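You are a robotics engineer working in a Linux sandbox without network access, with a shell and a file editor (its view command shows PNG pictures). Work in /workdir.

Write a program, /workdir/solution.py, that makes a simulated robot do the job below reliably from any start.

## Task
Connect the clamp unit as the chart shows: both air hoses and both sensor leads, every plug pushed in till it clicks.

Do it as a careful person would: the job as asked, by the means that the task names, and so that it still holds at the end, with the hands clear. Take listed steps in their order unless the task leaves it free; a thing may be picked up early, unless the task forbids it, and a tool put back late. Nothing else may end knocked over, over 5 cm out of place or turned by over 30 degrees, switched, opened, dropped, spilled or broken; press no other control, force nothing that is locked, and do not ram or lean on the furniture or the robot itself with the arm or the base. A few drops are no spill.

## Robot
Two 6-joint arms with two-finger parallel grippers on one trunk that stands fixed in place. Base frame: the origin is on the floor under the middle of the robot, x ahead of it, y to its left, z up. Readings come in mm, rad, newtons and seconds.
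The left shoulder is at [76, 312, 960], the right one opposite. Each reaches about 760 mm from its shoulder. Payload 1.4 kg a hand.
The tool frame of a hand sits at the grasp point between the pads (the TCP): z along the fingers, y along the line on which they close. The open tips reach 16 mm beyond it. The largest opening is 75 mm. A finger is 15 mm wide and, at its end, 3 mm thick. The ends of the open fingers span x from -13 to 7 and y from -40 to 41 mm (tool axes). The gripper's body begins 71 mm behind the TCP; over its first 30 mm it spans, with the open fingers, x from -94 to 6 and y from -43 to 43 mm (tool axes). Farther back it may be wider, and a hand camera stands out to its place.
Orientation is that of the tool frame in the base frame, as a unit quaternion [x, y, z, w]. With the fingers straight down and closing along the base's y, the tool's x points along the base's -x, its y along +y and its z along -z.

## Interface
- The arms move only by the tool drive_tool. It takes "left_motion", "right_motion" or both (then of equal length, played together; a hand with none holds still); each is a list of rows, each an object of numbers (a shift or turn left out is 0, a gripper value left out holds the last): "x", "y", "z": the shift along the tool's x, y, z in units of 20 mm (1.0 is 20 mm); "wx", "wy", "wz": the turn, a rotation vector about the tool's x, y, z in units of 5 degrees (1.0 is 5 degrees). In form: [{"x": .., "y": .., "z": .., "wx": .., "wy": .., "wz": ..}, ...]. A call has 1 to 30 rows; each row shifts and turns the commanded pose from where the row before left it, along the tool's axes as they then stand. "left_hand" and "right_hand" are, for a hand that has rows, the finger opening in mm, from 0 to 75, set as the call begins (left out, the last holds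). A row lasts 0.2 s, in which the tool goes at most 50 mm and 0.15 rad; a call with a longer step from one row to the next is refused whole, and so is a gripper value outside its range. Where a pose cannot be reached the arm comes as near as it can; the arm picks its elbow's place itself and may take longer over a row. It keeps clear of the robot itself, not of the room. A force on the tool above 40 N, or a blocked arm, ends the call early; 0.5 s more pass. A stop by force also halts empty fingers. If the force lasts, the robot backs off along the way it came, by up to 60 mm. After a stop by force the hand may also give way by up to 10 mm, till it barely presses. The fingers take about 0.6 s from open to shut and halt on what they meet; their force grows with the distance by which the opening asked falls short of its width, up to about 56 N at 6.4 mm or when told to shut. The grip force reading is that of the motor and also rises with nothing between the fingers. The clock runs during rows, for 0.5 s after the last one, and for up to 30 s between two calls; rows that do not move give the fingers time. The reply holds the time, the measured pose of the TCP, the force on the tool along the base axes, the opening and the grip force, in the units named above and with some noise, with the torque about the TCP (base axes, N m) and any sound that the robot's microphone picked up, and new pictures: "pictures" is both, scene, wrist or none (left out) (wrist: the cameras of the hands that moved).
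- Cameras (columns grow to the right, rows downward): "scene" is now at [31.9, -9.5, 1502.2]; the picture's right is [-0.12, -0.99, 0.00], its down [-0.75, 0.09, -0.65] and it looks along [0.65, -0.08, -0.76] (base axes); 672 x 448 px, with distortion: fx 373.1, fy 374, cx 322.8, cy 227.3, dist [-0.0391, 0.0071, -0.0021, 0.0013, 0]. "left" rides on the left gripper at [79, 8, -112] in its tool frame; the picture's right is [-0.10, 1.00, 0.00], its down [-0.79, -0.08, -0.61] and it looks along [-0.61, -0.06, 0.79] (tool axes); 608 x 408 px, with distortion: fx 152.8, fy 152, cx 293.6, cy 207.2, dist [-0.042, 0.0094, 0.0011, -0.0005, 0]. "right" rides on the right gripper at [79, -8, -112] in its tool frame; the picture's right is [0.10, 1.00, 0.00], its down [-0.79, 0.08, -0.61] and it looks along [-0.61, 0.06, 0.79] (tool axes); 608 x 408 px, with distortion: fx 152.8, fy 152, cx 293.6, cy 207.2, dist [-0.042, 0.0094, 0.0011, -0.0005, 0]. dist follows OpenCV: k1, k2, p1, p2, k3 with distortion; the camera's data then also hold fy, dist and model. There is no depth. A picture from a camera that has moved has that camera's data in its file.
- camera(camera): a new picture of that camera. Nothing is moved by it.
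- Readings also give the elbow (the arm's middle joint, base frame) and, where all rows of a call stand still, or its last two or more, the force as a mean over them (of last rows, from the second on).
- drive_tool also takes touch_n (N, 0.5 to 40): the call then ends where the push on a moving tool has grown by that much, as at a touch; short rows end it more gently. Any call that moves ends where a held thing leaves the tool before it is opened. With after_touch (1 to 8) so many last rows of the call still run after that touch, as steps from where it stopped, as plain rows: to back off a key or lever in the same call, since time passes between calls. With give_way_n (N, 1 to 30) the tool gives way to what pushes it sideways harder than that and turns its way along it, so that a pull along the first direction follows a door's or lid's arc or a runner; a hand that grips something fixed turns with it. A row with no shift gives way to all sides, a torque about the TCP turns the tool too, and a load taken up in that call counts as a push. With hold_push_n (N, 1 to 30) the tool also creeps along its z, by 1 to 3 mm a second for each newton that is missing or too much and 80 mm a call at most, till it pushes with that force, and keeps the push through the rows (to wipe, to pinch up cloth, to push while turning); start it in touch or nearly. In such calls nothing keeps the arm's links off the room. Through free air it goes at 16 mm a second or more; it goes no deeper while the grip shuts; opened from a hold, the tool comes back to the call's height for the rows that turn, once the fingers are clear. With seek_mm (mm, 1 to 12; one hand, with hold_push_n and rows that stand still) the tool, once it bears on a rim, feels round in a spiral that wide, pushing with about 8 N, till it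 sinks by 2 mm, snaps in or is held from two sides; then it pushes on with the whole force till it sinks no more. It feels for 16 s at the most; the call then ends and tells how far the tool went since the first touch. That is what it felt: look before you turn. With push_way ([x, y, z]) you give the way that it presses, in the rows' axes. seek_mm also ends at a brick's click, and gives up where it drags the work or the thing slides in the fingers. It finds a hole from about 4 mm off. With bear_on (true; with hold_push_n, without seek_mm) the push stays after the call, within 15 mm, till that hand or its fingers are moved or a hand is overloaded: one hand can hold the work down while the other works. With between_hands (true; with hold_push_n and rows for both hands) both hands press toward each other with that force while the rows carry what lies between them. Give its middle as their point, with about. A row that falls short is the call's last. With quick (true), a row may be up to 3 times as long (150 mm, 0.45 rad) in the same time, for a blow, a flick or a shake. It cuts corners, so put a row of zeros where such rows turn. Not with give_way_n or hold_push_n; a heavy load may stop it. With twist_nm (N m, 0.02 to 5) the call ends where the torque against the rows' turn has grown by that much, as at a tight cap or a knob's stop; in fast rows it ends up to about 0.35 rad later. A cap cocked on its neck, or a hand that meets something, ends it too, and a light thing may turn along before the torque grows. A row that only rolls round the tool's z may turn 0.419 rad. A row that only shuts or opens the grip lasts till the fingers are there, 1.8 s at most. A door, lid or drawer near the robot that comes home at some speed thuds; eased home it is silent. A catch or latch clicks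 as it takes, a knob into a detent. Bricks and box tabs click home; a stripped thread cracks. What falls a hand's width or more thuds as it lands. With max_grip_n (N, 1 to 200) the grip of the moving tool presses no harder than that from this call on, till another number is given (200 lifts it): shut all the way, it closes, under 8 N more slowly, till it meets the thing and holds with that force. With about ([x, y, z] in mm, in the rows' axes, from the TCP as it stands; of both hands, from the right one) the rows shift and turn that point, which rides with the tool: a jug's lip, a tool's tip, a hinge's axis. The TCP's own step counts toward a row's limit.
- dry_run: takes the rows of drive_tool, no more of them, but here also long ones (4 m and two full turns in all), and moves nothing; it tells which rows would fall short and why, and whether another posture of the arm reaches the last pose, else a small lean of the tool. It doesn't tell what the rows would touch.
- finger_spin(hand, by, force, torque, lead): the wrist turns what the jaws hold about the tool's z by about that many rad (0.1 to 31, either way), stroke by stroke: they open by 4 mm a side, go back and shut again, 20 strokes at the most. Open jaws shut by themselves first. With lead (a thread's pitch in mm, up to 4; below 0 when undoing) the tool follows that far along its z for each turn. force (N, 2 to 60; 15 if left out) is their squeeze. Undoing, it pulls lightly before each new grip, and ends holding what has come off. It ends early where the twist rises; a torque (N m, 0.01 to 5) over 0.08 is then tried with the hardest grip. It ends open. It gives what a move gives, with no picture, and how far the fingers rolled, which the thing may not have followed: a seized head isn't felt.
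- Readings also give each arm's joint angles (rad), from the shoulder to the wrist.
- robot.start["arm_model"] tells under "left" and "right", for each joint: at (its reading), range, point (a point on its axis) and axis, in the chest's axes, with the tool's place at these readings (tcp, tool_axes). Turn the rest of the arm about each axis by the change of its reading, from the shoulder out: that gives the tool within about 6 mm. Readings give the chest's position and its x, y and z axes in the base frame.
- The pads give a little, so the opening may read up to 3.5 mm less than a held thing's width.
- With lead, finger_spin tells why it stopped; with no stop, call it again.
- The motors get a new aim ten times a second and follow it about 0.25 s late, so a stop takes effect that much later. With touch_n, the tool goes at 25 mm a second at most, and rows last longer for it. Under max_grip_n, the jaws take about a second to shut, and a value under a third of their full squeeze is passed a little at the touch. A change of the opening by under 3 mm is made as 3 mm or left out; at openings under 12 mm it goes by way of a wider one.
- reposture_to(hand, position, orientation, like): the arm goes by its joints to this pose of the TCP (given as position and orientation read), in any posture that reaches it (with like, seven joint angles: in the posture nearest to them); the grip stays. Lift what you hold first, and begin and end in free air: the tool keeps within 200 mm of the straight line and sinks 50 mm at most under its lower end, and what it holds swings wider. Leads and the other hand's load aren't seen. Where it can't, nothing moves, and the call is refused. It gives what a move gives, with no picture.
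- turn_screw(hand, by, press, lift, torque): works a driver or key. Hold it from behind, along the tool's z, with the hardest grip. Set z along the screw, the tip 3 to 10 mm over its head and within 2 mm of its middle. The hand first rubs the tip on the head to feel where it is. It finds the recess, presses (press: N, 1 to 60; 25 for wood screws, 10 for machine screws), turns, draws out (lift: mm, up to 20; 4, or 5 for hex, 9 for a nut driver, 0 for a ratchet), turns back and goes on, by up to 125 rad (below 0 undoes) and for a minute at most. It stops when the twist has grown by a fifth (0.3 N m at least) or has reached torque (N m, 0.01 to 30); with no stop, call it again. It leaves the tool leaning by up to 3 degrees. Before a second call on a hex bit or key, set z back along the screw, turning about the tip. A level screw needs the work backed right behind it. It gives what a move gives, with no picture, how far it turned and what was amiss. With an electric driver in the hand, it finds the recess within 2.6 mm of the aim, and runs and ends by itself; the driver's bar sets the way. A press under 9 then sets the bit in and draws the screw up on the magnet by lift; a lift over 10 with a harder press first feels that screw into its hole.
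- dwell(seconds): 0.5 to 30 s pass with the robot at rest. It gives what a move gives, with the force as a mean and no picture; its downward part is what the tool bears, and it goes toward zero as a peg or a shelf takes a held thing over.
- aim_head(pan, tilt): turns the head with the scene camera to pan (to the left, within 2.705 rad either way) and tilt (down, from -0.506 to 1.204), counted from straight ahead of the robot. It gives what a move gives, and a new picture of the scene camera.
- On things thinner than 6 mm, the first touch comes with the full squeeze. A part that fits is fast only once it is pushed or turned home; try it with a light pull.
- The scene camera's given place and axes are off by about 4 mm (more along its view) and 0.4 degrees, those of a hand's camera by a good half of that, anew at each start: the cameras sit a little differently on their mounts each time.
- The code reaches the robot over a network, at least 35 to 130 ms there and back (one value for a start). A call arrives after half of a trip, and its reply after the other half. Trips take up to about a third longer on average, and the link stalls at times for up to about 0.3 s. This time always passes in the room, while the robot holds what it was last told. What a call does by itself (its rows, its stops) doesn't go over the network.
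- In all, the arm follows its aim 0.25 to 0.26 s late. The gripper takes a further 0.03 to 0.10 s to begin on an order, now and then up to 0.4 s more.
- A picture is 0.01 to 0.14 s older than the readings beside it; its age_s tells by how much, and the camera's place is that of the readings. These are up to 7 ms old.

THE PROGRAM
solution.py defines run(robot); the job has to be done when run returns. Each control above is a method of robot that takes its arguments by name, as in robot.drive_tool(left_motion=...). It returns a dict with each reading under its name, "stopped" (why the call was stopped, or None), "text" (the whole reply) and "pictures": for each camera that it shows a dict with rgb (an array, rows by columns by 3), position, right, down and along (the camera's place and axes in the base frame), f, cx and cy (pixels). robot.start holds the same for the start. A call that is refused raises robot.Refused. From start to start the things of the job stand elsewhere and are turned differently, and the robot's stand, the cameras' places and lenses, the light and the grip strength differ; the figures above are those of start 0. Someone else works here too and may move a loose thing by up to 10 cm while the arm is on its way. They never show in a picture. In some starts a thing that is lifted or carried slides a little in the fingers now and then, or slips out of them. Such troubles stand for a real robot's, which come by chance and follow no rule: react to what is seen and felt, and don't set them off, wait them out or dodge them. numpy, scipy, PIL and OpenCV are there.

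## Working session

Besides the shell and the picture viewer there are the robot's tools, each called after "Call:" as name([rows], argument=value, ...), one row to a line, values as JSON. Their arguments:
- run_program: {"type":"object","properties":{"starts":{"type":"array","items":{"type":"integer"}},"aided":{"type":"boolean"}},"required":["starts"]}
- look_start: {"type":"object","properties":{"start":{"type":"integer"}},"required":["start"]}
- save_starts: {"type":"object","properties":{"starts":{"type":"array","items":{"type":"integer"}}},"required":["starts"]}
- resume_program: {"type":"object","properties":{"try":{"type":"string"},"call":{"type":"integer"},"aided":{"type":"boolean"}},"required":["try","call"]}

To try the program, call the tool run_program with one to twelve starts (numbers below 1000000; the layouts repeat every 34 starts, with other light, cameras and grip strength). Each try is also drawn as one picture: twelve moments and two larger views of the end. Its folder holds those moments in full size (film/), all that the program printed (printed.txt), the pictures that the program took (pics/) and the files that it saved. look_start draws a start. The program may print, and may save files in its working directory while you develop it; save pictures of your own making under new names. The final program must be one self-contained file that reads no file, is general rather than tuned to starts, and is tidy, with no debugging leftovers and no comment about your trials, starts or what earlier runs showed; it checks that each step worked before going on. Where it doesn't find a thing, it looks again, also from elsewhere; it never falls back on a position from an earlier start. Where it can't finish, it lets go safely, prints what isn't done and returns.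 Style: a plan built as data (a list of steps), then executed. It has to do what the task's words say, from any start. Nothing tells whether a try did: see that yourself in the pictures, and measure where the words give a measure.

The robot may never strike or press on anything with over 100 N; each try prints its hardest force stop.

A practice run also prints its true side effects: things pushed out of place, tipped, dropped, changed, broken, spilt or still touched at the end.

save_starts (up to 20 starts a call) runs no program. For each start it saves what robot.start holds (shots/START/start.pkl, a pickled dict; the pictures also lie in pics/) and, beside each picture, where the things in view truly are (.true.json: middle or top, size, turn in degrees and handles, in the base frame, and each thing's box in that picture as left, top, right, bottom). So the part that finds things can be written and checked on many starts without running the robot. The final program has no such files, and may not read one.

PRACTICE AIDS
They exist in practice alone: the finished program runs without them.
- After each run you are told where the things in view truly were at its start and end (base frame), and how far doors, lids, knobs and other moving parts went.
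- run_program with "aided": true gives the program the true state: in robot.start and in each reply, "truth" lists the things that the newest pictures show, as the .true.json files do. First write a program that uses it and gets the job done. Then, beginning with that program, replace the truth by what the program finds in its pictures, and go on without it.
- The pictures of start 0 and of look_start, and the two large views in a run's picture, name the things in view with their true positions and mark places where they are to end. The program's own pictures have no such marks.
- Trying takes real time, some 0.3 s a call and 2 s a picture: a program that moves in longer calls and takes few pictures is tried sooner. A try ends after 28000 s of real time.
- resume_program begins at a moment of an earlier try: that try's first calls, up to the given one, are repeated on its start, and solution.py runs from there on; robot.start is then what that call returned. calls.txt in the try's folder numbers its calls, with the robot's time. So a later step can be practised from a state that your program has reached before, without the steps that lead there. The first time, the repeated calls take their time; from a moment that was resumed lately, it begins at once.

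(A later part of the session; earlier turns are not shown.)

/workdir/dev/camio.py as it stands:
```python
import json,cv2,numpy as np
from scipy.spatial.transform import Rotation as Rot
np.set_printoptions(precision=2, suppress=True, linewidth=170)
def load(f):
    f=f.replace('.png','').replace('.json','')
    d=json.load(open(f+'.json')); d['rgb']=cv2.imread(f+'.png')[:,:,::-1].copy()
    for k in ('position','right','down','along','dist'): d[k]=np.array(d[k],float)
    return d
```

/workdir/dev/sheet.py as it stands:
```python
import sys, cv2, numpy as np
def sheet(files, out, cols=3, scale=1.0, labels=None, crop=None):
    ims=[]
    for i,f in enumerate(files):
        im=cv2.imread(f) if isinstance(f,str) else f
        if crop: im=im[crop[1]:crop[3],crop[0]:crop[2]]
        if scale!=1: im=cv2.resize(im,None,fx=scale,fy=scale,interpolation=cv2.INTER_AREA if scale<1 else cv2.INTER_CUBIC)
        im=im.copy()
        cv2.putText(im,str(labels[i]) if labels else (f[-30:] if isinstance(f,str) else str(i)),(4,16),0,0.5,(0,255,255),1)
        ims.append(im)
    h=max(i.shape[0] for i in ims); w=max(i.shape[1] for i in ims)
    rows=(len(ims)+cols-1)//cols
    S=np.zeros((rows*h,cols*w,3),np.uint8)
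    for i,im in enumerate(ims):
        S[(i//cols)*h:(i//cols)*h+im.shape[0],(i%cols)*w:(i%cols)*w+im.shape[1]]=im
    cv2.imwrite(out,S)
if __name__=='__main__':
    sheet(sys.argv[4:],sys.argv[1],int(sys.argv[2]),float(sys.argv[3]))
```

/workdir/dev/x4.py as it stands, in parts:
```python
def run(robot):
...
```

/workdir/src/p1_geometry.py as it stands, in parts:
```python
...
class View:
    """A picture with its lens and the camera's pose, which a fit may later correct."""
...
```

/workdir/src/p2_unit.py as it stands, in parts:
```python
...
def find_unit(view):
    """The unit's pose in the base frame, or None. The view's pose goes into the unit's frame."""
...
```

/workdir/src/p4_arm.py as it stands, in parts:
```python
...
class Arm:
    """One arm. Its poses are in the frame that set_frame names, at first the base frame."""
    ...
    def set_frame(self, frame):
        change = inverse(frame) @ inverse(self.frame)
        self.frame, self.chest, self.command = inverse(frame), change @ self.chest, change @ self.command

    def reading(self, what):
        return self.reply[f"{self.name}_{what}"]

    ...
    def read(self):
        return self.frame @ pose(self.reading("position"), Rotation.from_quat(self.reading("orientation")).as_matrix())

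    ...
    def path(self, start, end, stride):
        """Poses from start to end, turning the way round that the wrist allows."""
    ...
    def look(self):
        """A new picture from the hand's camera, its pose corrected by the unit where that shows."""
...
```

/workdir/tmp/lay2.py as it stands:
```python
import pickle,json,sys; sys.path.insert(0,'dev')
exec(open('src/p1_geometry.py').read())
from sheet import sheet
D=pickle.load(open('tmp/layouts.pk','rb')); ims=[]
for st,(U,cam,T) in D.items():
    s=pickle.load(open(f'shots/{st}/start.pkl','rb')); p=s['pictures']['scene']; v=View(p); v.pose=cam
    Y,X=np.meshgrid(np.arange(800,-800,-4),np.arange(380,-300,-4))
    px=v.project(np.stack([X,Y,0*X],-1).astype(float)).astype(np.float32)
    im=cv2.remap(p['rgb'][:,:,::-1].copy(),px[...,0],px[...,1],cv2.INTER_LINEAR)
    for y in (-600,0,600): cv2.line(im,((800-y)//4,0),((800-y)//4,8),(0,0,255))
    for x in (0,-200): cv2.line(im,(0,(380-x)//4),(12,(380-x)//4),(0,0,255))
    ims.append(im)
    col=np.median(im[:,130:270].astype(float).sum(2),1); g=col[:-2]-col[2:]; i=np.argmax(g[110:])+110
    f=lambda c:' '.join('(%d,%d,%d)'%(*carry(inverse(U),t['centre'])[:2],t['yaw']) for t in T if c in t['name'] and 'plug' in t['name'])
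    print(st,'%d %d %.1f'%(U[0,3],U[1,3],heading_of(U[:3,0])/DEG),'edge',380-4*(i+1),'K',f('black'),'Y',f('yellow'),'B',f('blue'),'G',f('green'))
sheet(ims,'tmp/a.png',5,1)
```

View /workdir/tmp/a.png

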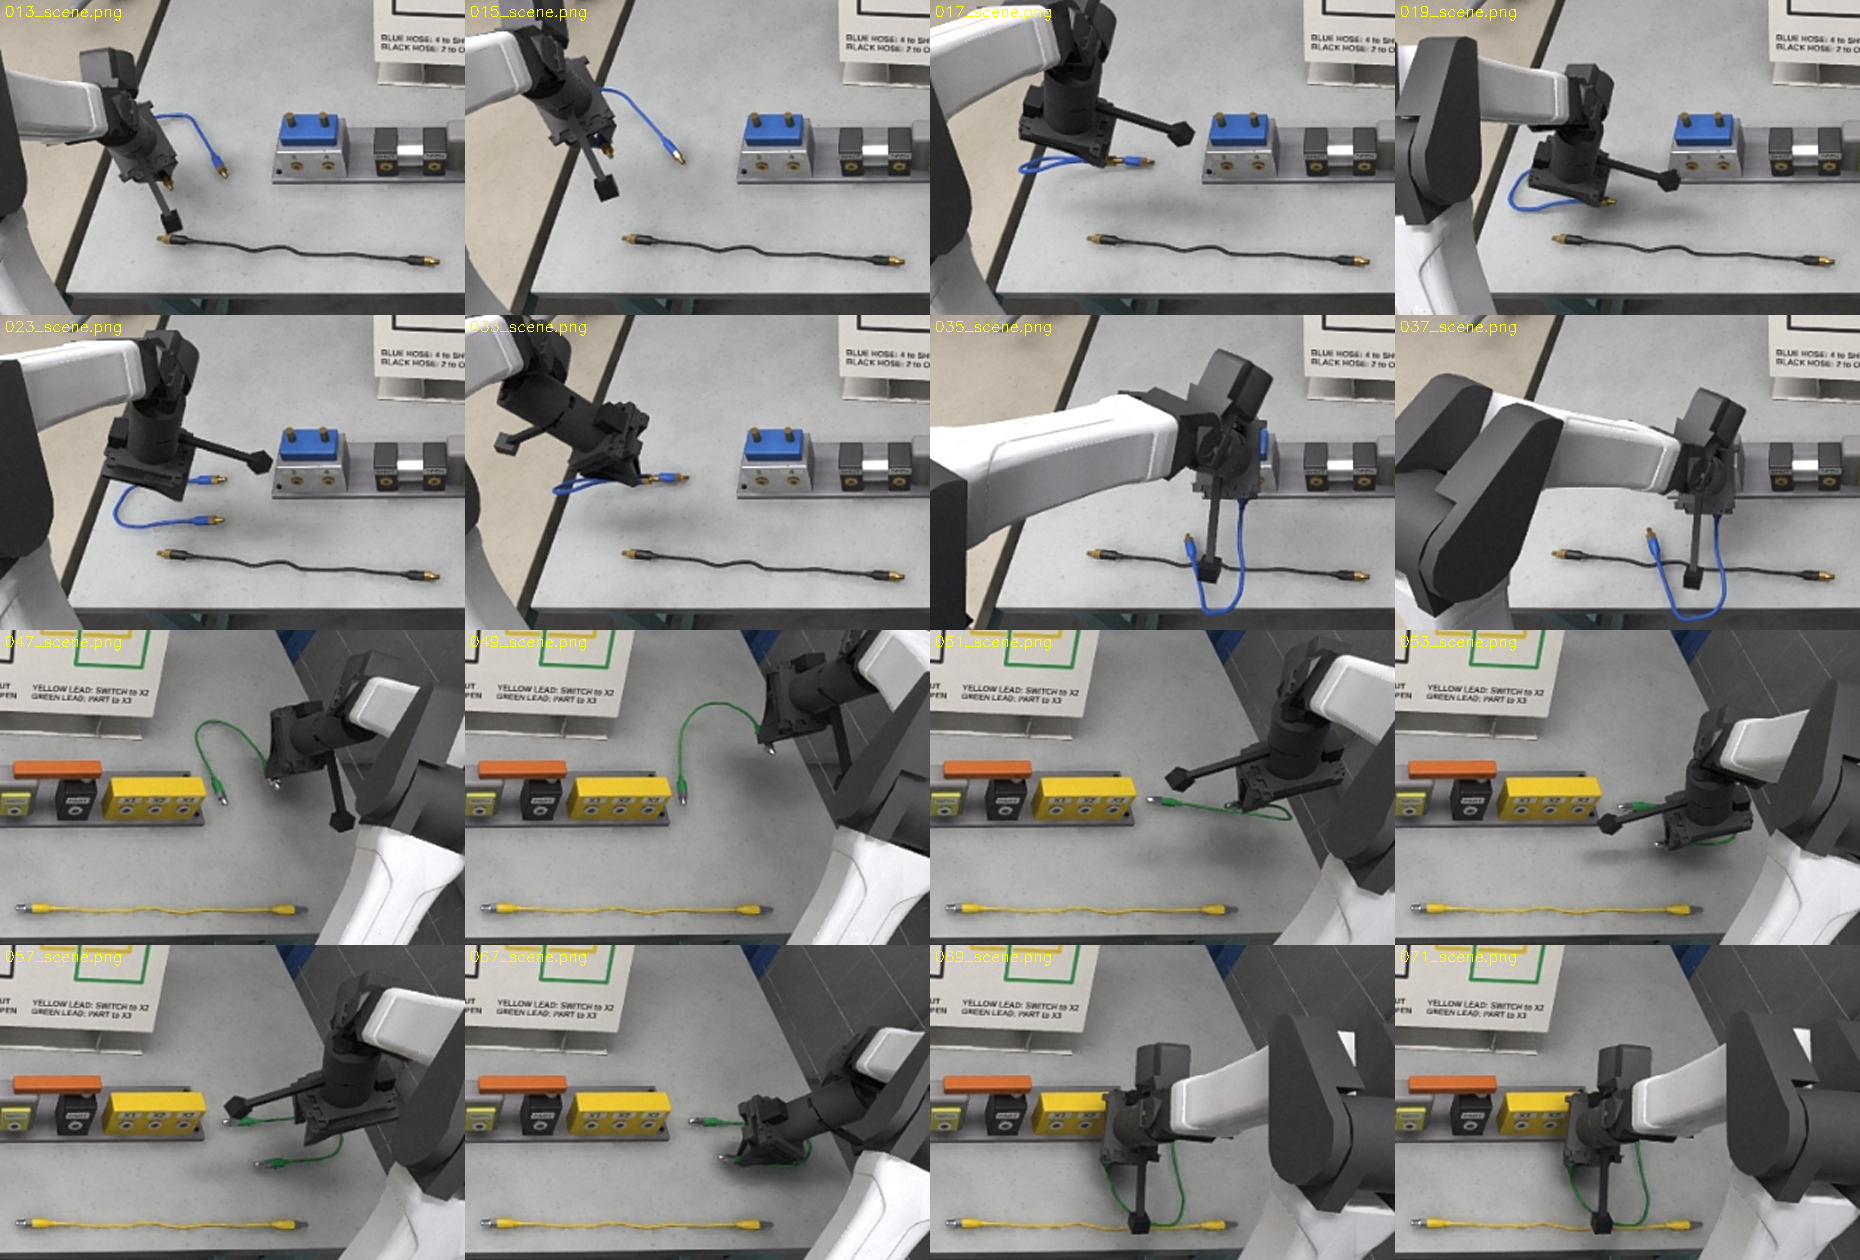

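```bash
cd /workdir && export OMP_NUM_THREADS=1 && sed -i 's/^    s=pickle.load/    if U is None: continue\n    s=pickle.load/' tmp/lay2.py && python3 tmp/lay2.py
```

```text
0 514 23 0.2 edge -184 K (-56,301,-12) (-138,-67,-12) Y (-93,-73,-5) (-128,-451,-5) B (46,486,-62) (80,419,-62) G (-29,-393,-58) (11,-457,-58)
3 464 20 -0.1 edge -184 K (-109,385,10) (-44,12,10) Y (-73,-66,0) (-72,-445,0) B (8,479,-110) (-17,407,-110) G (5,-399,-96) (-2,-475,-96)
4 469 -22 -0.1 edge -184 K (-68,406,1) (-60,27,1) Y (-88,-88,-4) (-111,-466,-4) B (7,450,-60) (45,384,-60) G (79,-407,-79) (94,-481,-79)
5 463 -73 0.6 edge -184 K (-96,453,-5) (-135,77,-5) Y (-141,-40,-1) (-153,-419,-1) B (-6,474,-55) (35,412,-55) G (63,-374,-84) (70,-450,-84)
6 507 -128 0.1 edge -184 K (-51,455,3) (-34,76,3) Y (-100,-51,0) (-101,-430,0) B (14,478,-77) (30,404,-77) G (19,-373,-78) (34,-447,-78)
7 466 20 -0.9 edge -184 K (-137,442,-1) (-137,63,-1) Y (-84,-39,-9) (-138,-415,-9) B (-9,447,-82) (3,371,-82) G (37,-392,-128) (-8,-453,-128)
8 455 -125 0.1 edge -180 K (-117,461,6) (-81,83,6) Y (-127,-58,0) (-128,-437,0) B (3,470,-86) (9,394,-86) G (12,-421,-71) (36,-494,-72)
10 517 20 0.4 edge -184 K (-110,322,9) (-55,-51,9) Y (-135,-34,4) (-113,-414,4) B (76,449,-77) (93,375,-77) G (-29,-380,-87) (-26,-456,-87)
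11 466 75 -0.1 edge -184 K (-86,404,5) (-50,27,5) Y (-133,45,-2) (-147,-332,-2) B (44,461,-87) (48,385,-87) G (93,-399,-72) (116,-472,-72)
12 512 -75 -0.1 edge -184 K (-145,437,10) (-76,64,10) Y (-61,-99,-5) (-97,-476,-5) B (69,438,-88) (72,362,-88) G (83,-404,-55) (127,-466,-55)
13 516 -32 0.0 edge -184 K (-70,489,3) (-48,111,3) Y (-87,-95,-2) (-102,-474,-2) B (32,482,-126) (-12,421,-126) G (31,-389,-99) (19,-464,-99)
14 508 18 0.1 edge -184 K (-103,350,6) (-66,-26,6) Y (-130,45,0) (-132,-333,0) B (38,463,-115) (-3,402,-118) G (-35,-350,-68) (-7,-421,-69)
15 459 18 0.4 edge -180 K (-118,341,-4) (-147,-35,-4) Y (-119,50,-2) (-133,-326,-2) B (34,481,-123) (-7,418,-123) G (27,-375,-74) (47,-449,-74)
16 464 -129 0.3 edge -184 K (-148,362,12) (-70,-7,12) Y (-132,36,-3) (-151,-341,-3) B (-7,429,-113) (-37,360,-113) G (-57,-373,-113) (-87,-443,-113)
18 458 22 -0.1 edge -184 K (-72,489,6) (-34,112,6) Y (-131,-21,2) (-117,-399,2) B (13,442,-104) (-13,371,-105) G (32,-395,-87) (36,-471,-87)
21 458 -79 0.1 edge -184 K (-146,419,7) (-98,43,7) Y (-114,-79,-3) (-132,-458,-3) B (-10,476,-98) (-21,401,-98) G (-9,-348,-101) (-23,-423,-101)
23 458 -114 0.4 edge -180 K (-137,441,15) (-43,73,15) Y (-38,-88,-7) (-84,-463,-7) B (-28,468,-87) (-25,392,-87) G (-2,-410,-96) (-10,-485,-96)
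25 506 -31 -0.1 edge -184 K (-2,451,-4) (-28,73,-4) Y (-143,-26,10) (-77,-399,10) B (67,473,-100) (54,399,-100) G (-7,-380,-95) (-13,-456,-95)
27 462 -132 0.1 edge -184 K (-114,435,10) (-52,62,10) Y (-68,-79,-2) (-84,-457,-2) B (-19,451,-89) (-19,375,-90) G (-49,-369,-58) (-8,-433,-58)
28 521 -77 0.4 edge -184 K (-94,442,5) (-59,65,5) Y (-56,-75,-11) (-131,-447,-11) B (61,432,-116) (27,364,-116) G (57,-383,-69) (84,-454,-69)
29 505 -31 0.2 edge -184 K (-75,416,1) (-70,37,1) Y (-124,-7,-2) (-140,-386,-2) B (-18,427,-88) (-15,351,-88) G (82,-402,-61) (119,-468,-61)
30 458 19 0.1 edge -184 K (-123,339,1) (-116,-39,1) Y (-63,-60,-1) (-66,-437,-4) B (88,488,-99) (76,413,-99) G (-123,-329,-89) (-122,-405,-90)
33 515 74 -0.5 edge -184 K (-66,324,-9) (-120,-51,-9) Y (-58,-105,-4) (-84,-484,-4) B (74,489,-113) (44,418,-113) G (80,-401,-102) (65,-475,-102)
```

View /workdir/tmp/a.png

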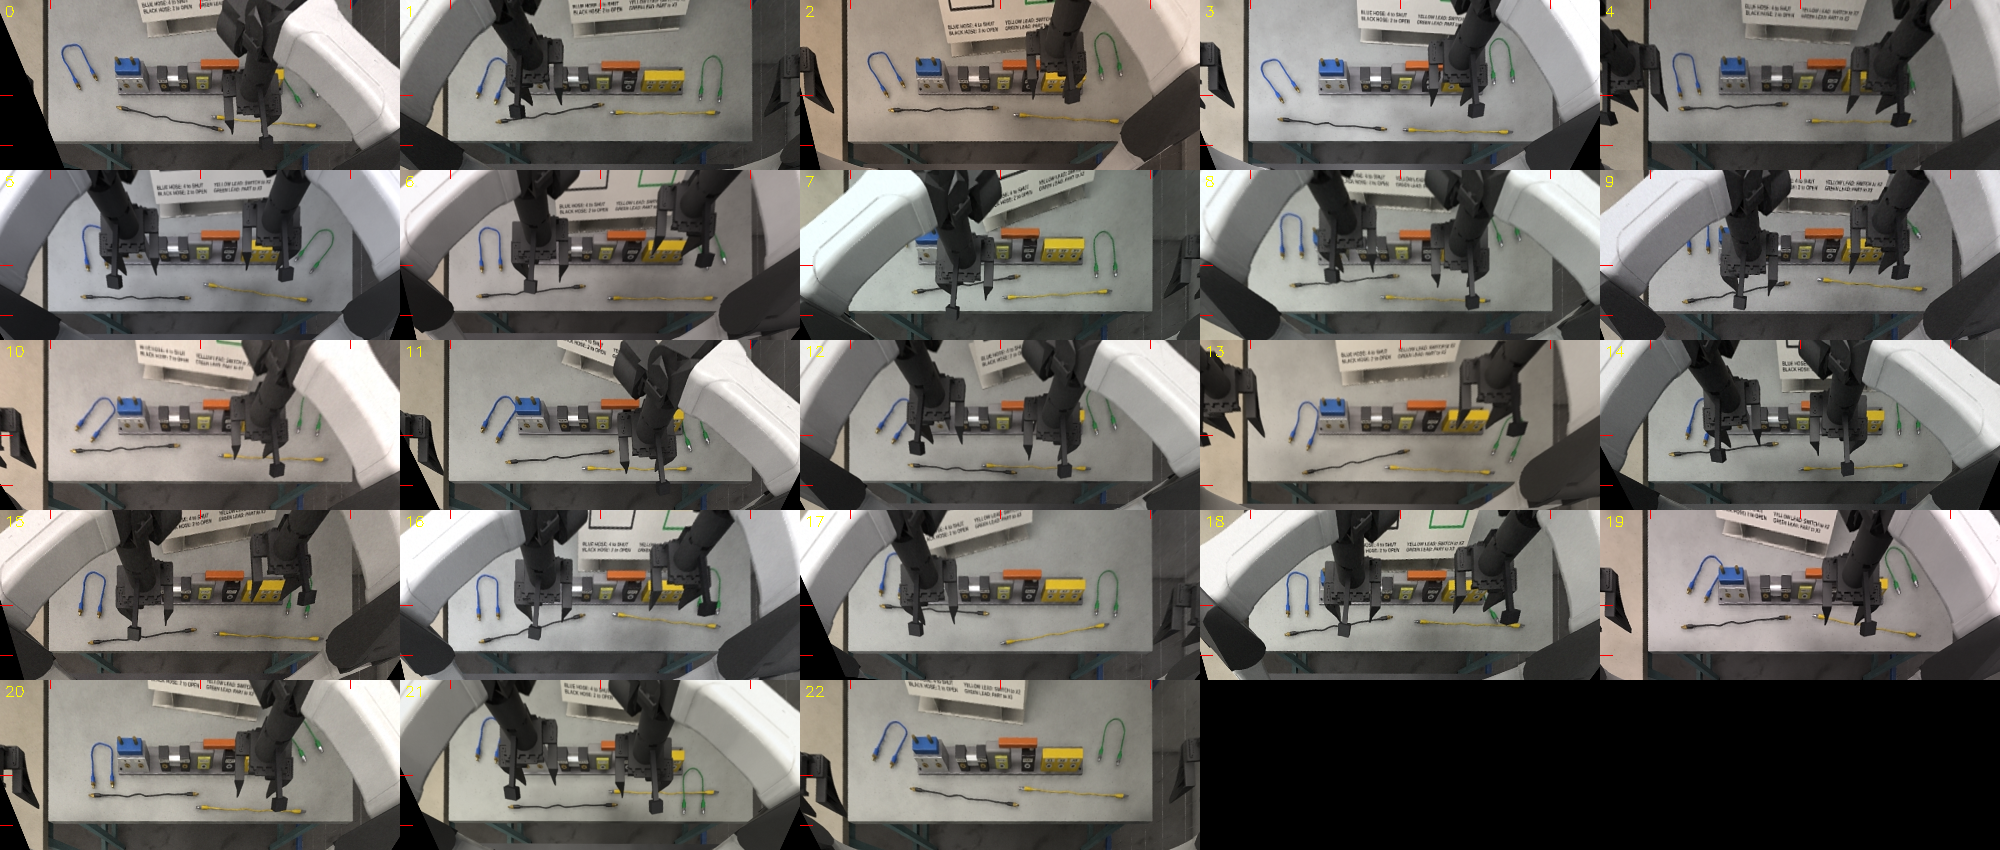

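```bash
cd /workdir && export OMP_NUM_THREADS=1 && cat > dev/replay.py <<'E'
"""Rebuilds the views of an earlier run: tmp/views_<run>.pk = list of dicts."""
import pickle,sys,glob,os; sys.path.insert(0,'dev')
exec(open('src/p1_geometry.py').read()+open('src/p2_unit.py').read()+open('src/p4_arm.py').read())
from camio import load
def views(run):
    st=int(run.split('start')[1]); L=pickle.load(open(f'runs/{run}/log.pkl','rb'))
    class R: start=pickle.load(open(f'shots/{st}/start.pkl','rb'))
    arms={n:Arm(R,n) for n in ('left','right')}
    pics={c:[f for f in sorted(glob.glob(f'runs/{run}/pics/*_{c}.png'))][1:] for c in ('left','right','scene')}
    U=None; out=[]; last=None
    for i,(n,k,rep) in enumerate(L):
        if 'left_position' in rep: last=rep
        for c in pics:
            if not os.path.exists(f'runs/{run}/c{i+1:03d}_{c}.pk'): continue
            f=pics[c].pop(0); p=load(f)
            if c=='scene':
                v=View(p)
                if U is None:
                    U=find_unit(v); cam=v.pose; gain=View(p).rgb.mean((0,1))/v.rgb.mean((0,1))
                    for a in arms.values(): a.set_frame(U)
                out.append(dict(f=f,n=i+1,cam=c,pose=cam,U=U,truth=rep.get('truth')))
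            else:
                a=arms[c]; a.reply=dict(last,pictures={c:p}); v=a.look()
                out.append(dict(f=f,n=i+1,cam=c,pose=v.pose,hand=v.hand,mount=a.mount,share=v.share,width=a.reading('width'),U=U,truth=rep.get('truth')))
    pickle.dump(out,open(f'tmp/views_{run}.pk','wb')); print(run,len(out))
for r in sys.argv[1:]: views(r)
E
ls runs/005_start4 | head -5; (python3 dev/replay.py 006_start5 010_start4 &  python3 dev/replay.py 014_start5 010_start5; wait)
```

```text
calls.txt
film
film.png
log.pkl
pics
006_start5 21
010_start4 9
014_start5 51
010_start5 9
```

```bash
cd /workdir && ls && ls src dev tmp runs && wc -l src/* dev/* && cat build.sh && cat src/p1_geometry.py
```

```text
build.sh
dev
pics
runs
shots
solution.py
src
start0
tmp
dev:
ba0.py
base0.py
camio.py
dbg.py
gp.py
kin.py
layouts.py
learn.py
refine.py
replay.py
sheet.py
stiff.py
t_track.py
trk0.py
x1.py
x2.py
x3.py
x4.py
zoom.py

runs:
002_start1
004_start5
005_start11
005_start26
005_start33
005_start4
006_start5
007_start5
008_start5
009_start5
010_start4
010_start5
011_start5
012_start5
013_start5
014_start5

src:
p1_geometry.py
p2_unit.py
p4_arm.py

tmp:
a.png
b.png
c.png
db.pkl
f.py
h_left.png
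h_right.png
lay2.py
layouts.pk
ref.pkl
v1.py
v2.py
views_006_start5.pk
views_010_start4.pk
views_010_start5.pk
views_014_start5.pk
  121 src/p1_geometry.py
  233 src/p2_unit.py
  197 src/p4_arm.py
   50 dev/ba0.py
   41 dev/base0.py
    8 dev/camio.py
   27 dev/dbg.py
   19 dev/gp.py
   25 dev/kin.py
    9 dev/layouts.py
   32 dev/learn.py
   60 dev/refine.py
   26 dev/replay.py
   18 dev/sheet.py
   29 dev/stiff.py
   28 dev/t_track.py
   66 dev/trk0.py
   30 dev/x1.py
   55 dev/x2.py
   27 dev/x3.py
   39 dev/x4.py
   14 dev/zoom.py
 1154 total
#!/bin/bash
cd /workdir; cat "$@" > solution.py; python3 -c "import ast;ast.parse(open('solution.py').read())"
"""Connects the clamp unit: two air hoses and two sensor leads, each plug pushed in till it clicks.

Lengths are in mm and angles in rad. Poses are 4 x 4 matrices.
"""
import cv2
import numpy as np
from scipy.ndimage import map_coordinates
from scipy.optimize import least_squares
from scipy.spatial.transform import Rotation

BENCH_Z = 740.0
DEG = np.pi / 180
EX, EY, EZ = np.eye(3)


# ---------------------------------------------------------------- geometry

def turn(vector):
    return Rotation.from_rotvec(vector).as_matrix()


def turn_vector(rotation):
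    return Rotation.from_matrix(rotation).as_rotvec()


def pose(position=(0, 0, 0), rotation=np.eye(3)):
    m = np.eye(4)
    m[:3, :3], m[:3, 3] = rotation, position
    return m


def inverse(m):
    return pose(-m[:3, :3].T @ m[:3, 3], m[:3, :3].T)


def carry(m, points):
    return np.asarray(points, float) @ m[:3, :3].T + m[:3, 3]


def nudged(m, step):
    """The pose shifted by step[:3] and turned about its own origin by step[3:], in outer axes."""
    return pose(m[:3, 3] + step[:3], turn(step[3:]) @ m[:3, :3])


def gap(start, end):
    """The step that nudges start into end."""
    return np.r_[end[:3, 3] - start[:3, 3], turn_vector(end[:3, :3] @ start[:3, :3].T)]


def norm(v):
    return np.linalg.norm(v, axis=-1)


def unit_vector(v):
    return v / np.maximum(norm(v), 1e-9)[..., None]


def wrap(angle):
    return (angle + np.pi) % (2 * np.pi) - np.pi


def level(heading):
    return np.array([np.cos(heading), np.sin(heading), 0.0])


def heading_of(v):
    return float(np.arctan2(v[1], v[0]))


class View:
    """A picture with its lens and the camera's pose, which a fit may later correct."""

    def __init__(self, picture):
        self.rgb = cv2.GaussianBlur(picture["rgb"].astype(np.float32), (0, 0), 0.6)
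        self.size = np.array(self.rgb.shape[1::-1])
        self.focal = np.array([picture["f"], picture.get("fy", picture["f"])])
        self.centre = np.array([picture["cx"], picture["cy"]])
        self.dist = np.asarray(picture.get("dist", np.zeros(5)), float)
        u, _, v = np.linalg.svd(np.array([picture["right"], picture["down"], picture["along"]]).T)
        self.given = pose(picture["position"], u @ v)
        self.pose = self.given
        self.hidden = np.zeros(self.rgb.shape[:2], np.uint8)

    def distort(self, xy):
        k1, k2, p1, p2, k3 = self.dist
        x, y = xy[..., 0], xy[..., 1]
        r = np.minimum(x * x + y * y, 7)
        g = 1 + r * (k1 + r * (k2 + r * k3))
        return np.stack([x * g + 2 * p1 * x * y + p2 * (r + 2 * x * x),
                         y * g + p1 * (r + 2 * y * y) + 2 * p2 * x * y], -1)

    def project(self, points, camera=None):
        camera = self.pose if camera is None else camera
        local = (points - camera[:3, 3]) @ camera[:3, :3]
        xy = np.clip(local[..., :2] / np.maximum(local[..., 2:], 1.0), -8, 8)
        return self.distort(xy) * self.focal + self.centre

    def rays(self, pixels, camera=None):
        camera = self.pose if camera is None else camera
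        target = (pixels - self.centre) / self.focal
        xy = target.copy()
        for _ in range(8):
            xy += target - self.distort(xy)
        return np.concatenate([xy, np.ones_like(xy[..., :1])], -1) @ camera[:3, :3].T

    def colours(self, pixels, image=None):
        image = self.rgb if image is None else image
        at = [pixels[..., 1], pixels[..., 0]]
        return np.stack([map_coordinates(image[..., c], at, order=1, mode="nearest")
                         for c in range(image.shape[2])], -1)

    def shows(self, pixels):
        inside = ((pixels > 2) & (pixels < self.size - 3)).all(-1)
        at = np.clip(np.rint(pixels), 0, self.size - 1).astype(int)
        return inside & (self.hidden[at[..., 1], at[..., 0]] == 0)

    def hide(self, points, camera, margin=2):
        """Marks the outline of a convex body as hidden."""
        mask = np.zeros_like(self.hidden)
        cv2.fillConvexPoly(mask, cv2.convexHull(np.rint(self.project(points, camera)).astype(np.int32)), 1)
        self.hidden |= cv2.dilate(mask, np.ones((2 * margin + 1,) * 2, np.uint8))
```

```bash
cd /workdir && cat src/p2_unit.py
```

```text
# ---------------------------------------------------------------- the clamp unit
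# Its frame: x into the sockets from the plate's front edge, y to the left from the plate's
# middle, z up from the bench. Colours are in per cent of the bench's colour.

LABEL = (68, 66, 60)
PARTS = [  # x, y and z ranges; the colour of the front; the colour of the top
    ((0, 105, -324.7, 324.7, 0, 11), (46, 45, 47), (56, 55, 56)),
    ((6.6, 71.4, 200.5, 299.4, 12.5, 86), (80, 79, 78), (72, 72, 76)),
    ((17.3, 62, 209.3, 291.2, 85.5, 105.5), (22, 33, 53), (46, 71, 113)),
    ((6.5, 53, 118, 151.8, 11.8, 83.4), (20, 19, 19), (48, 48, 49)),
    ((6.5, 53, 42.8, 76.7, 11.8, 83.4), (20, 19, 19), (48, 48, 49)),
    ((15.4, 56, -42.5, 39.5, 12.5, 98.8), (36, 36, 34), (79, 77, 78)),
    ((6.1, 14.7, -31.5, 11.5, 30.2, 83.6), (62, 61, 32), (95, 93, 50)),
    ((6.5, 53, -131.2, -84.1, 11.8, 91.6), (17, 16, 16), (26, 25, 25)),
    ((22.8, 46.4, -133.3, -6.4, 105.1, 120.8), (56, 29, 14), (123, 72, 45)),
    ((6.1, 41.6, -300.4, -159.6, 11, 82.7), (63, 54, 18), (138, 117, 30)),
    ((6, 6.5, 117.6, 152.3, 64.8, 80.7), LABEL, LABEL),
    ((6, 6.5, 42.4, 77.4, 64.8, 80.7), LABEL, LABEL),
    ((5.6, 6.1, -29.5, 9.4, 65.2, 80.2), LABEL, LABEL),
    ((6, 6.5, -122.8, -87.4, 64.8, 81.2), LABEL, LABEL),
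    ((5.6, 6.1, -202.3, -167.7, 64.7, 82.6), LABEL, LABEL),
    ((5.6, 6.1, -247.3, -212.7, 64.7, 82.6), LABEL, LABEL),
    ((5.6, 6.1, -292.3, -257.7, 64.7, 82.6), LABEL, LABEL),
]
AIR_PORT = (3.95, (24, 24, 24), (66, 53, 30))  # the hole's radius and colour, the ring's colour
SENSOR_PORT = (5.05, (24, 24, 24), (75, 75, 73))
SOCKETS = {
    "2": ((1.5, 275, 49.7), AIR_PORT),
    "4": ((1.5, 225, 49.7), AIR_PORT),
    "SHUT": ((1.5, 135, 49.7), AIR_PORT),
    "OPEN": ((1.5, 60, 49.7), AIR_PORT),
    "SWITCH": ((1.5, -10, 49.7), SENSOR_PORT),
    "PART": ((1.5, -105, 49.7), SENSOR_PORT),
    "X1": ((1.5, -185, 49.7), SENSOR_PORT),
    "X2": ((1.5, -230, 49.7), SENSOR_PORT),
    "X3": ((1.5, -275, 49.7), SENSOR_PORT),
}
BOXES = np.array([part[0] for part in PARTS], float)
FACE_COLOURS = np.array([[front, np.multiply(front, 0.85), top] for _, front, top in PARTS]
                        + [[(95, 95, 95)] * 3]) / 100


def box_edges():
    """Points along the edges of the unit's parts, with the edges' directions."""
    points, tangents = [], []
    for box in BOXES.reshape(-1, 3, 2):
        for axis in range(3):
            length = box[axis, 1] - box[axis, 0]
            if length < 8:
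                continue
            count = max(1, int((length - 6) / (6 if length < 200 else 10)))
            a, b = [k for k in range(3) if k != axis]
            for i in range(1 if box[0, 1] - box[0, 0] < 1 else 2):
                for j in range(2):
                    p = np.zeros((count, 3))
                    p[:, axis] = box[axis, 0] + 3 + (np.arange(count) + 0.5) / count * (length - 6)
                    p[:, a], p[:, b] = box[a, i], box[b, j]
                    points.append(p)
                    tangents.append(np.tile(np.eye(3)[axis], (count, 1)))
    return np.vstack(points), np.vstack(tangents)


def hole_edges():
    """Points round the sockets' holes, their tangents, and the colours within and without."""
    angles = np.arange(12) * np.pi / 6
    outward = np.c_[0 * angles, np.cos(angles), np.sin(angles)]
    points = np.vstack([centre + port[0] * outward for centre, port in SOCKETS.values()])
    colours = np.repeat([port[1:] for _, port in SOCKETS.values()], len(angles), axis=0) / 100
    return points, np.tile(np.cross(EX, outward), (len(SOCKETS), 1)), colours


BOX_EDGES, HOLE_EDGES = box_edges(), hole_edges()


def cast(origin, rays):
    """For each ray: the part that it meets (-1 for none), the face's axis and the ray's multiple."""
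    rays = np.where(np.abs(rays) < 1e-9, 1e-9, rays)[:, None]
    low, high = (BOXES[:, 0::2] - origin) / rays, (BOXES[:, 1::2] - origin) / rays
    entries = np.minimum(low, high)
    near = entries.max(2)
    near = np.where((near < np.maximum(low, high).min(2)) & (near > 0), near, np.inf)
    part, row = near.argmin(1), np.arange(len(rays))
    return np.where(np.isfinite(near[row, part]), part, -1), entries[row, part].argmax(1), near[row, part]


def in_sight(origin, points):
    return cast(origin, points - origin)[2] > 1 - 1.5 / norm(points - origin)


def unit_edges(view, camera):
    """The edges that the camera should see: points, normals in the picture, colours on both sides."""
    points = np.vstack([BOX_EDGES[0], HOLE_EDGES[0]])
    tangents = np.vstack([BOX_EDGES[1], HOLE_EDGES[1]])
    pixels = view.project(points, camera)
    along = view.project(points + tangents, camera) - pixels
    normals = unit_vector(along)[:, ::-1] * [1, -1]
    sides = []
    for side in (-1.5, 1.5):
        part, axis, _ = cast(camera[:3, 3], view.rays(pixels + side * normals, camera))
        sides.append(FACE_COLOURS[part, axis])
    sides = np.stack(sides, 1)
    holes = np.arange(len(points)) >= len(BOX_EDGES[0])
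    sides[holes] = HOLE_EDGES[2]
    keep = (view.shows(pixels) & in_sight(camera[:3, 3], points) & (norm(along) > 0.12)
            & ((points - camera[:3, 3]) @ camera[:3, 2] > 40) & (norm(sides[:, 1] - sides[:, 0]) > 0.25))
    return points[keep], normals[keep], sides[keep], holes[keep]


def edge_scores(view, pixels, normals, sides, reach):
    """How much each place along each normal looks like the edge that is expected there."""
    offsets = np.arange(-reach - 1.5, reach + 1.75, 0.5)
    line = pixels[:, None] + offsets[:, None] * normals[:, None]
    beside = (normals[:, ::-1] * [0.7, -0.7])[:, None]
    seen = (view.colours(line + beside) + view.colours(line - beside)) / 2
    step = sides[:, 1] - sides[:, 0]
    contrast = norm(step)[:, None]
    tone = np.einsum("nsc,nc->ns", seen, step) / contrast ** 2
    slope = tone[:, 5:-1] - tone[:, 1:-5]
    misfit = (norm(seen[:, :-6] - sides[:, :1]) + norm(seen[:, 6:] - sides[:, 1:])) / (contrast + 0.3)
    score = np.clip(slope, 0, 0.7) / 0.7 * np.exp(-0.5 * (misfit / 0.8) ** 2)
    return offsets[3:-3], score * view.shows(line[:, 3:-3]), slope


def edge_peaks(offsets, score, slope):
    """The best edge along each normal, to a fraction of a pixel, and its score."""
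    middle = slope[:, 1:-1]
    peaks = (middle >= slope[:, :-2]) & (middle >= slope[:, 2:])
    ranked = peaks * score[:, 1:-1] * np.exp(-0.5 * (offsets[1:-1] / offsets[-1]) ** 2)
    row, best = np.arange(len(score)), ranked.argmax(1) + 1
    a, b, c = slope[row, best - 1], slope[row, best], slope[row, best + 1]
    shift = np.clip(0.5 * (a - c) / np.minimum(a - 2 * b + c, -1e-6), -0.5, 0.5)
    return offsets[best] + 0.5 * shift, score[row, best] * peaks[row, best - 1]


def balance(view, camera):
    """Scales the picture's colours so that the bench in front of the unit is white 1."""
    grid = np.stack(np.meshgrid(np.arange(-130, -20, 10), np.arange(-400, 401, 15), 0), -1).reshape(-1, 3)
    pixels = view.project(grid, camera)
    seen = view.shows(pixels) & ((grid - camera[:3, 3]) @ camera[:3, 2] > 40)
    colours = view.colours(pixels[seen]) if seen.sum() > 20 else view.rgb[:len(view.rgb) // 3].reshape(-1, 3)
    light = colours.sum(1)
    view.rgb /= np.median(colours[light >= np.percentile(light, 35)], 0)


def best_shift(view, camera, reach):
    """The camera turned so that the unit's edges, shifted as a whole, fall on those in the picture."""
    points, normals, sides, _ = unit_edges(view, camera)
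    if len(points) < 30:
        return camera
    pixels = view.project(points, camera)
    offsets, score, _ = edge_scores(view, pixels, normals, sides, 1.5 * reach)
    score = cv2.dilate(score.astype(np.float32), np.ones((1, 5), np.uint8))
    arms = points - camera[:3, 3]
    rates = np.stack([((view.project(points - np.cross(axis, arms) * 0.01, camera) - pixels) * normals).sum(1) * 100
                      for axis in camera[:3, :3].T], 1)
    across = np.arange(-reach, reach + 0.1, 1.5) / view.focal[0]
    turns = np.stack(np.meshgrid(across, across, across[::2]), -1).reshape(-1, 3)
    index = np.clip(np.rint((turns @ rates.T - offsets[0]) * 2).astype(int), 0, len(offsets) - 1)
    total = score[np.arange(len(points)), index].sum(1)
    return nudged(camera, np.r_[0, 0, 0, camera[:3, :3] @ turns[total.argmax()]])


def fit_camera(view, guess, doubt, reach):
    """Finds the camera's pose in the unit's frame from the unit's edges.

    doubt is the covariance of the guess. Gives the pose, its covariance and the share of the
    expected edges that were found.
    """
    camera = best_shift(view, guess, reach) if reach > 4 else guess
    prior = np.linalg.inv(doubt)
    probes = np.diag([0.1, 0.1, 0.1, 0.001, 0.001, 0.001])
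    for span, slack in ((5, 2.0), (4, 1.2), (3, 0.8), (2.5, 0.5), (2.5, 0.4)):
        points, normals, sides, holes = unit_edges(view, camera)
        if len(points) < 30:
            return guess, doubt, 0.0
        pixels = view.project(points, camera)
        found, score = edge_peaks(*edge_scores(view, pixels, normals, sides, span))
        rates = np.stack([((view.project(points, nudged(camera, p)) - pixels) * normals).sum(1) / p.sum()
                          for p in probes], 1)
        step = np.zeros(6)
        for _ in range(6):
            miss = found - rates @ step
            weight = (score > 0.15) * score * (1 + 2 * holes) / (1 + (miss / slack) ** 2) ** 2
            information = rates.T @ (rates * weight[:, None]) + prior
            step = np.linalg.solve(information, rates.T @ (weight * found) + prior @ gap(camera, guess))
        camera = nudged(camera, step)
    return camera, np.linalg.inv(information), float(np.mean((score > 0.15) & (np.abs(miss) < 0.8)))


def spread(mm, degrees):
    return np.diag([mm ** 2] * 3 + [(degrees * DEG) ** 2] * 3)


def rough_unit(view):
    """The unit's pose in the base frame from the colours of its parts in a head picture."""
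    rgb = view.rgb / np.median(view.rgb.reshape(-1, 3), 0)
    tint = rgb / (rgb.sum(2, keepdims=True) + 0.15)
    tint -= tint.mean(2, keepdims=True)
    points, tints = [], []
    for (x0, x1, y0, y1, _, z1), _, top in PARTS:
        if np.ptp(top) > 60:
            grid = np.stack(np.meshgrid(np.linspace(x0 + 5, x1 - 5, 3), np.linspace(y0 + 5, y1 - 5, 7), z1), -1)
            points.append(grid.reshape(-1, 3))
            tints += [unit_vector(np.subtract(top, np.mean(top)))] * len(points[-1])
    points = np.vstack(points)
    places = np.stack(np.meshgrid(np.arange(300, 760, 8), np.arange(-320, 320, 8), BENCH_Z), -1).reshape(-1, 3)
    best = (-1.0, None)
    for yaw in np.arange(-30, 30.1, 2) * DEG:
        pixels = view.project(places[:, None] + points @ turn(yaw * EZ).T)
        at = np.clip(np.rint(pixels), 0, view.size - 1).astype(int)
        match = np.einsum("pnc,nc->pn", tint[at[..., 1], at[..., 0]], tints).clip(-0.15, 0.15).mean(1)
        if match.max() > best[0]:
            best = (match.max(), pose(places[match.argmax()], turn(yaw * EZ)))
    return best[1]


def find_unit(view):
    """The unit's pose in the base frame, or None. The view's pose goes into the unit's frame."""
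    unit = rough_unit(view)
    camera = inverse(unit) @ view.given
    balance(view, camera)
    camera, _, share = fit_camera(view, camera, spread(30, 2), 6)
    if share < 0.4:
        return None
    centre = view.given @ inverse(camera)
    yaw = heading_of(centre[:3, 0])
    eye = view.given[:3, 3]
    place = eye + (centre[:3, 3] - eye) * (BENCH_Z - eye[2]) / (centre[2, 3] - eye[2])
    unit = pose(place, turn(yaw * EZ))
    view.pose = fit_camera(view, inverse(unit) @ view.given, spread(5, 0.5), 3)[0]
    return unit
```

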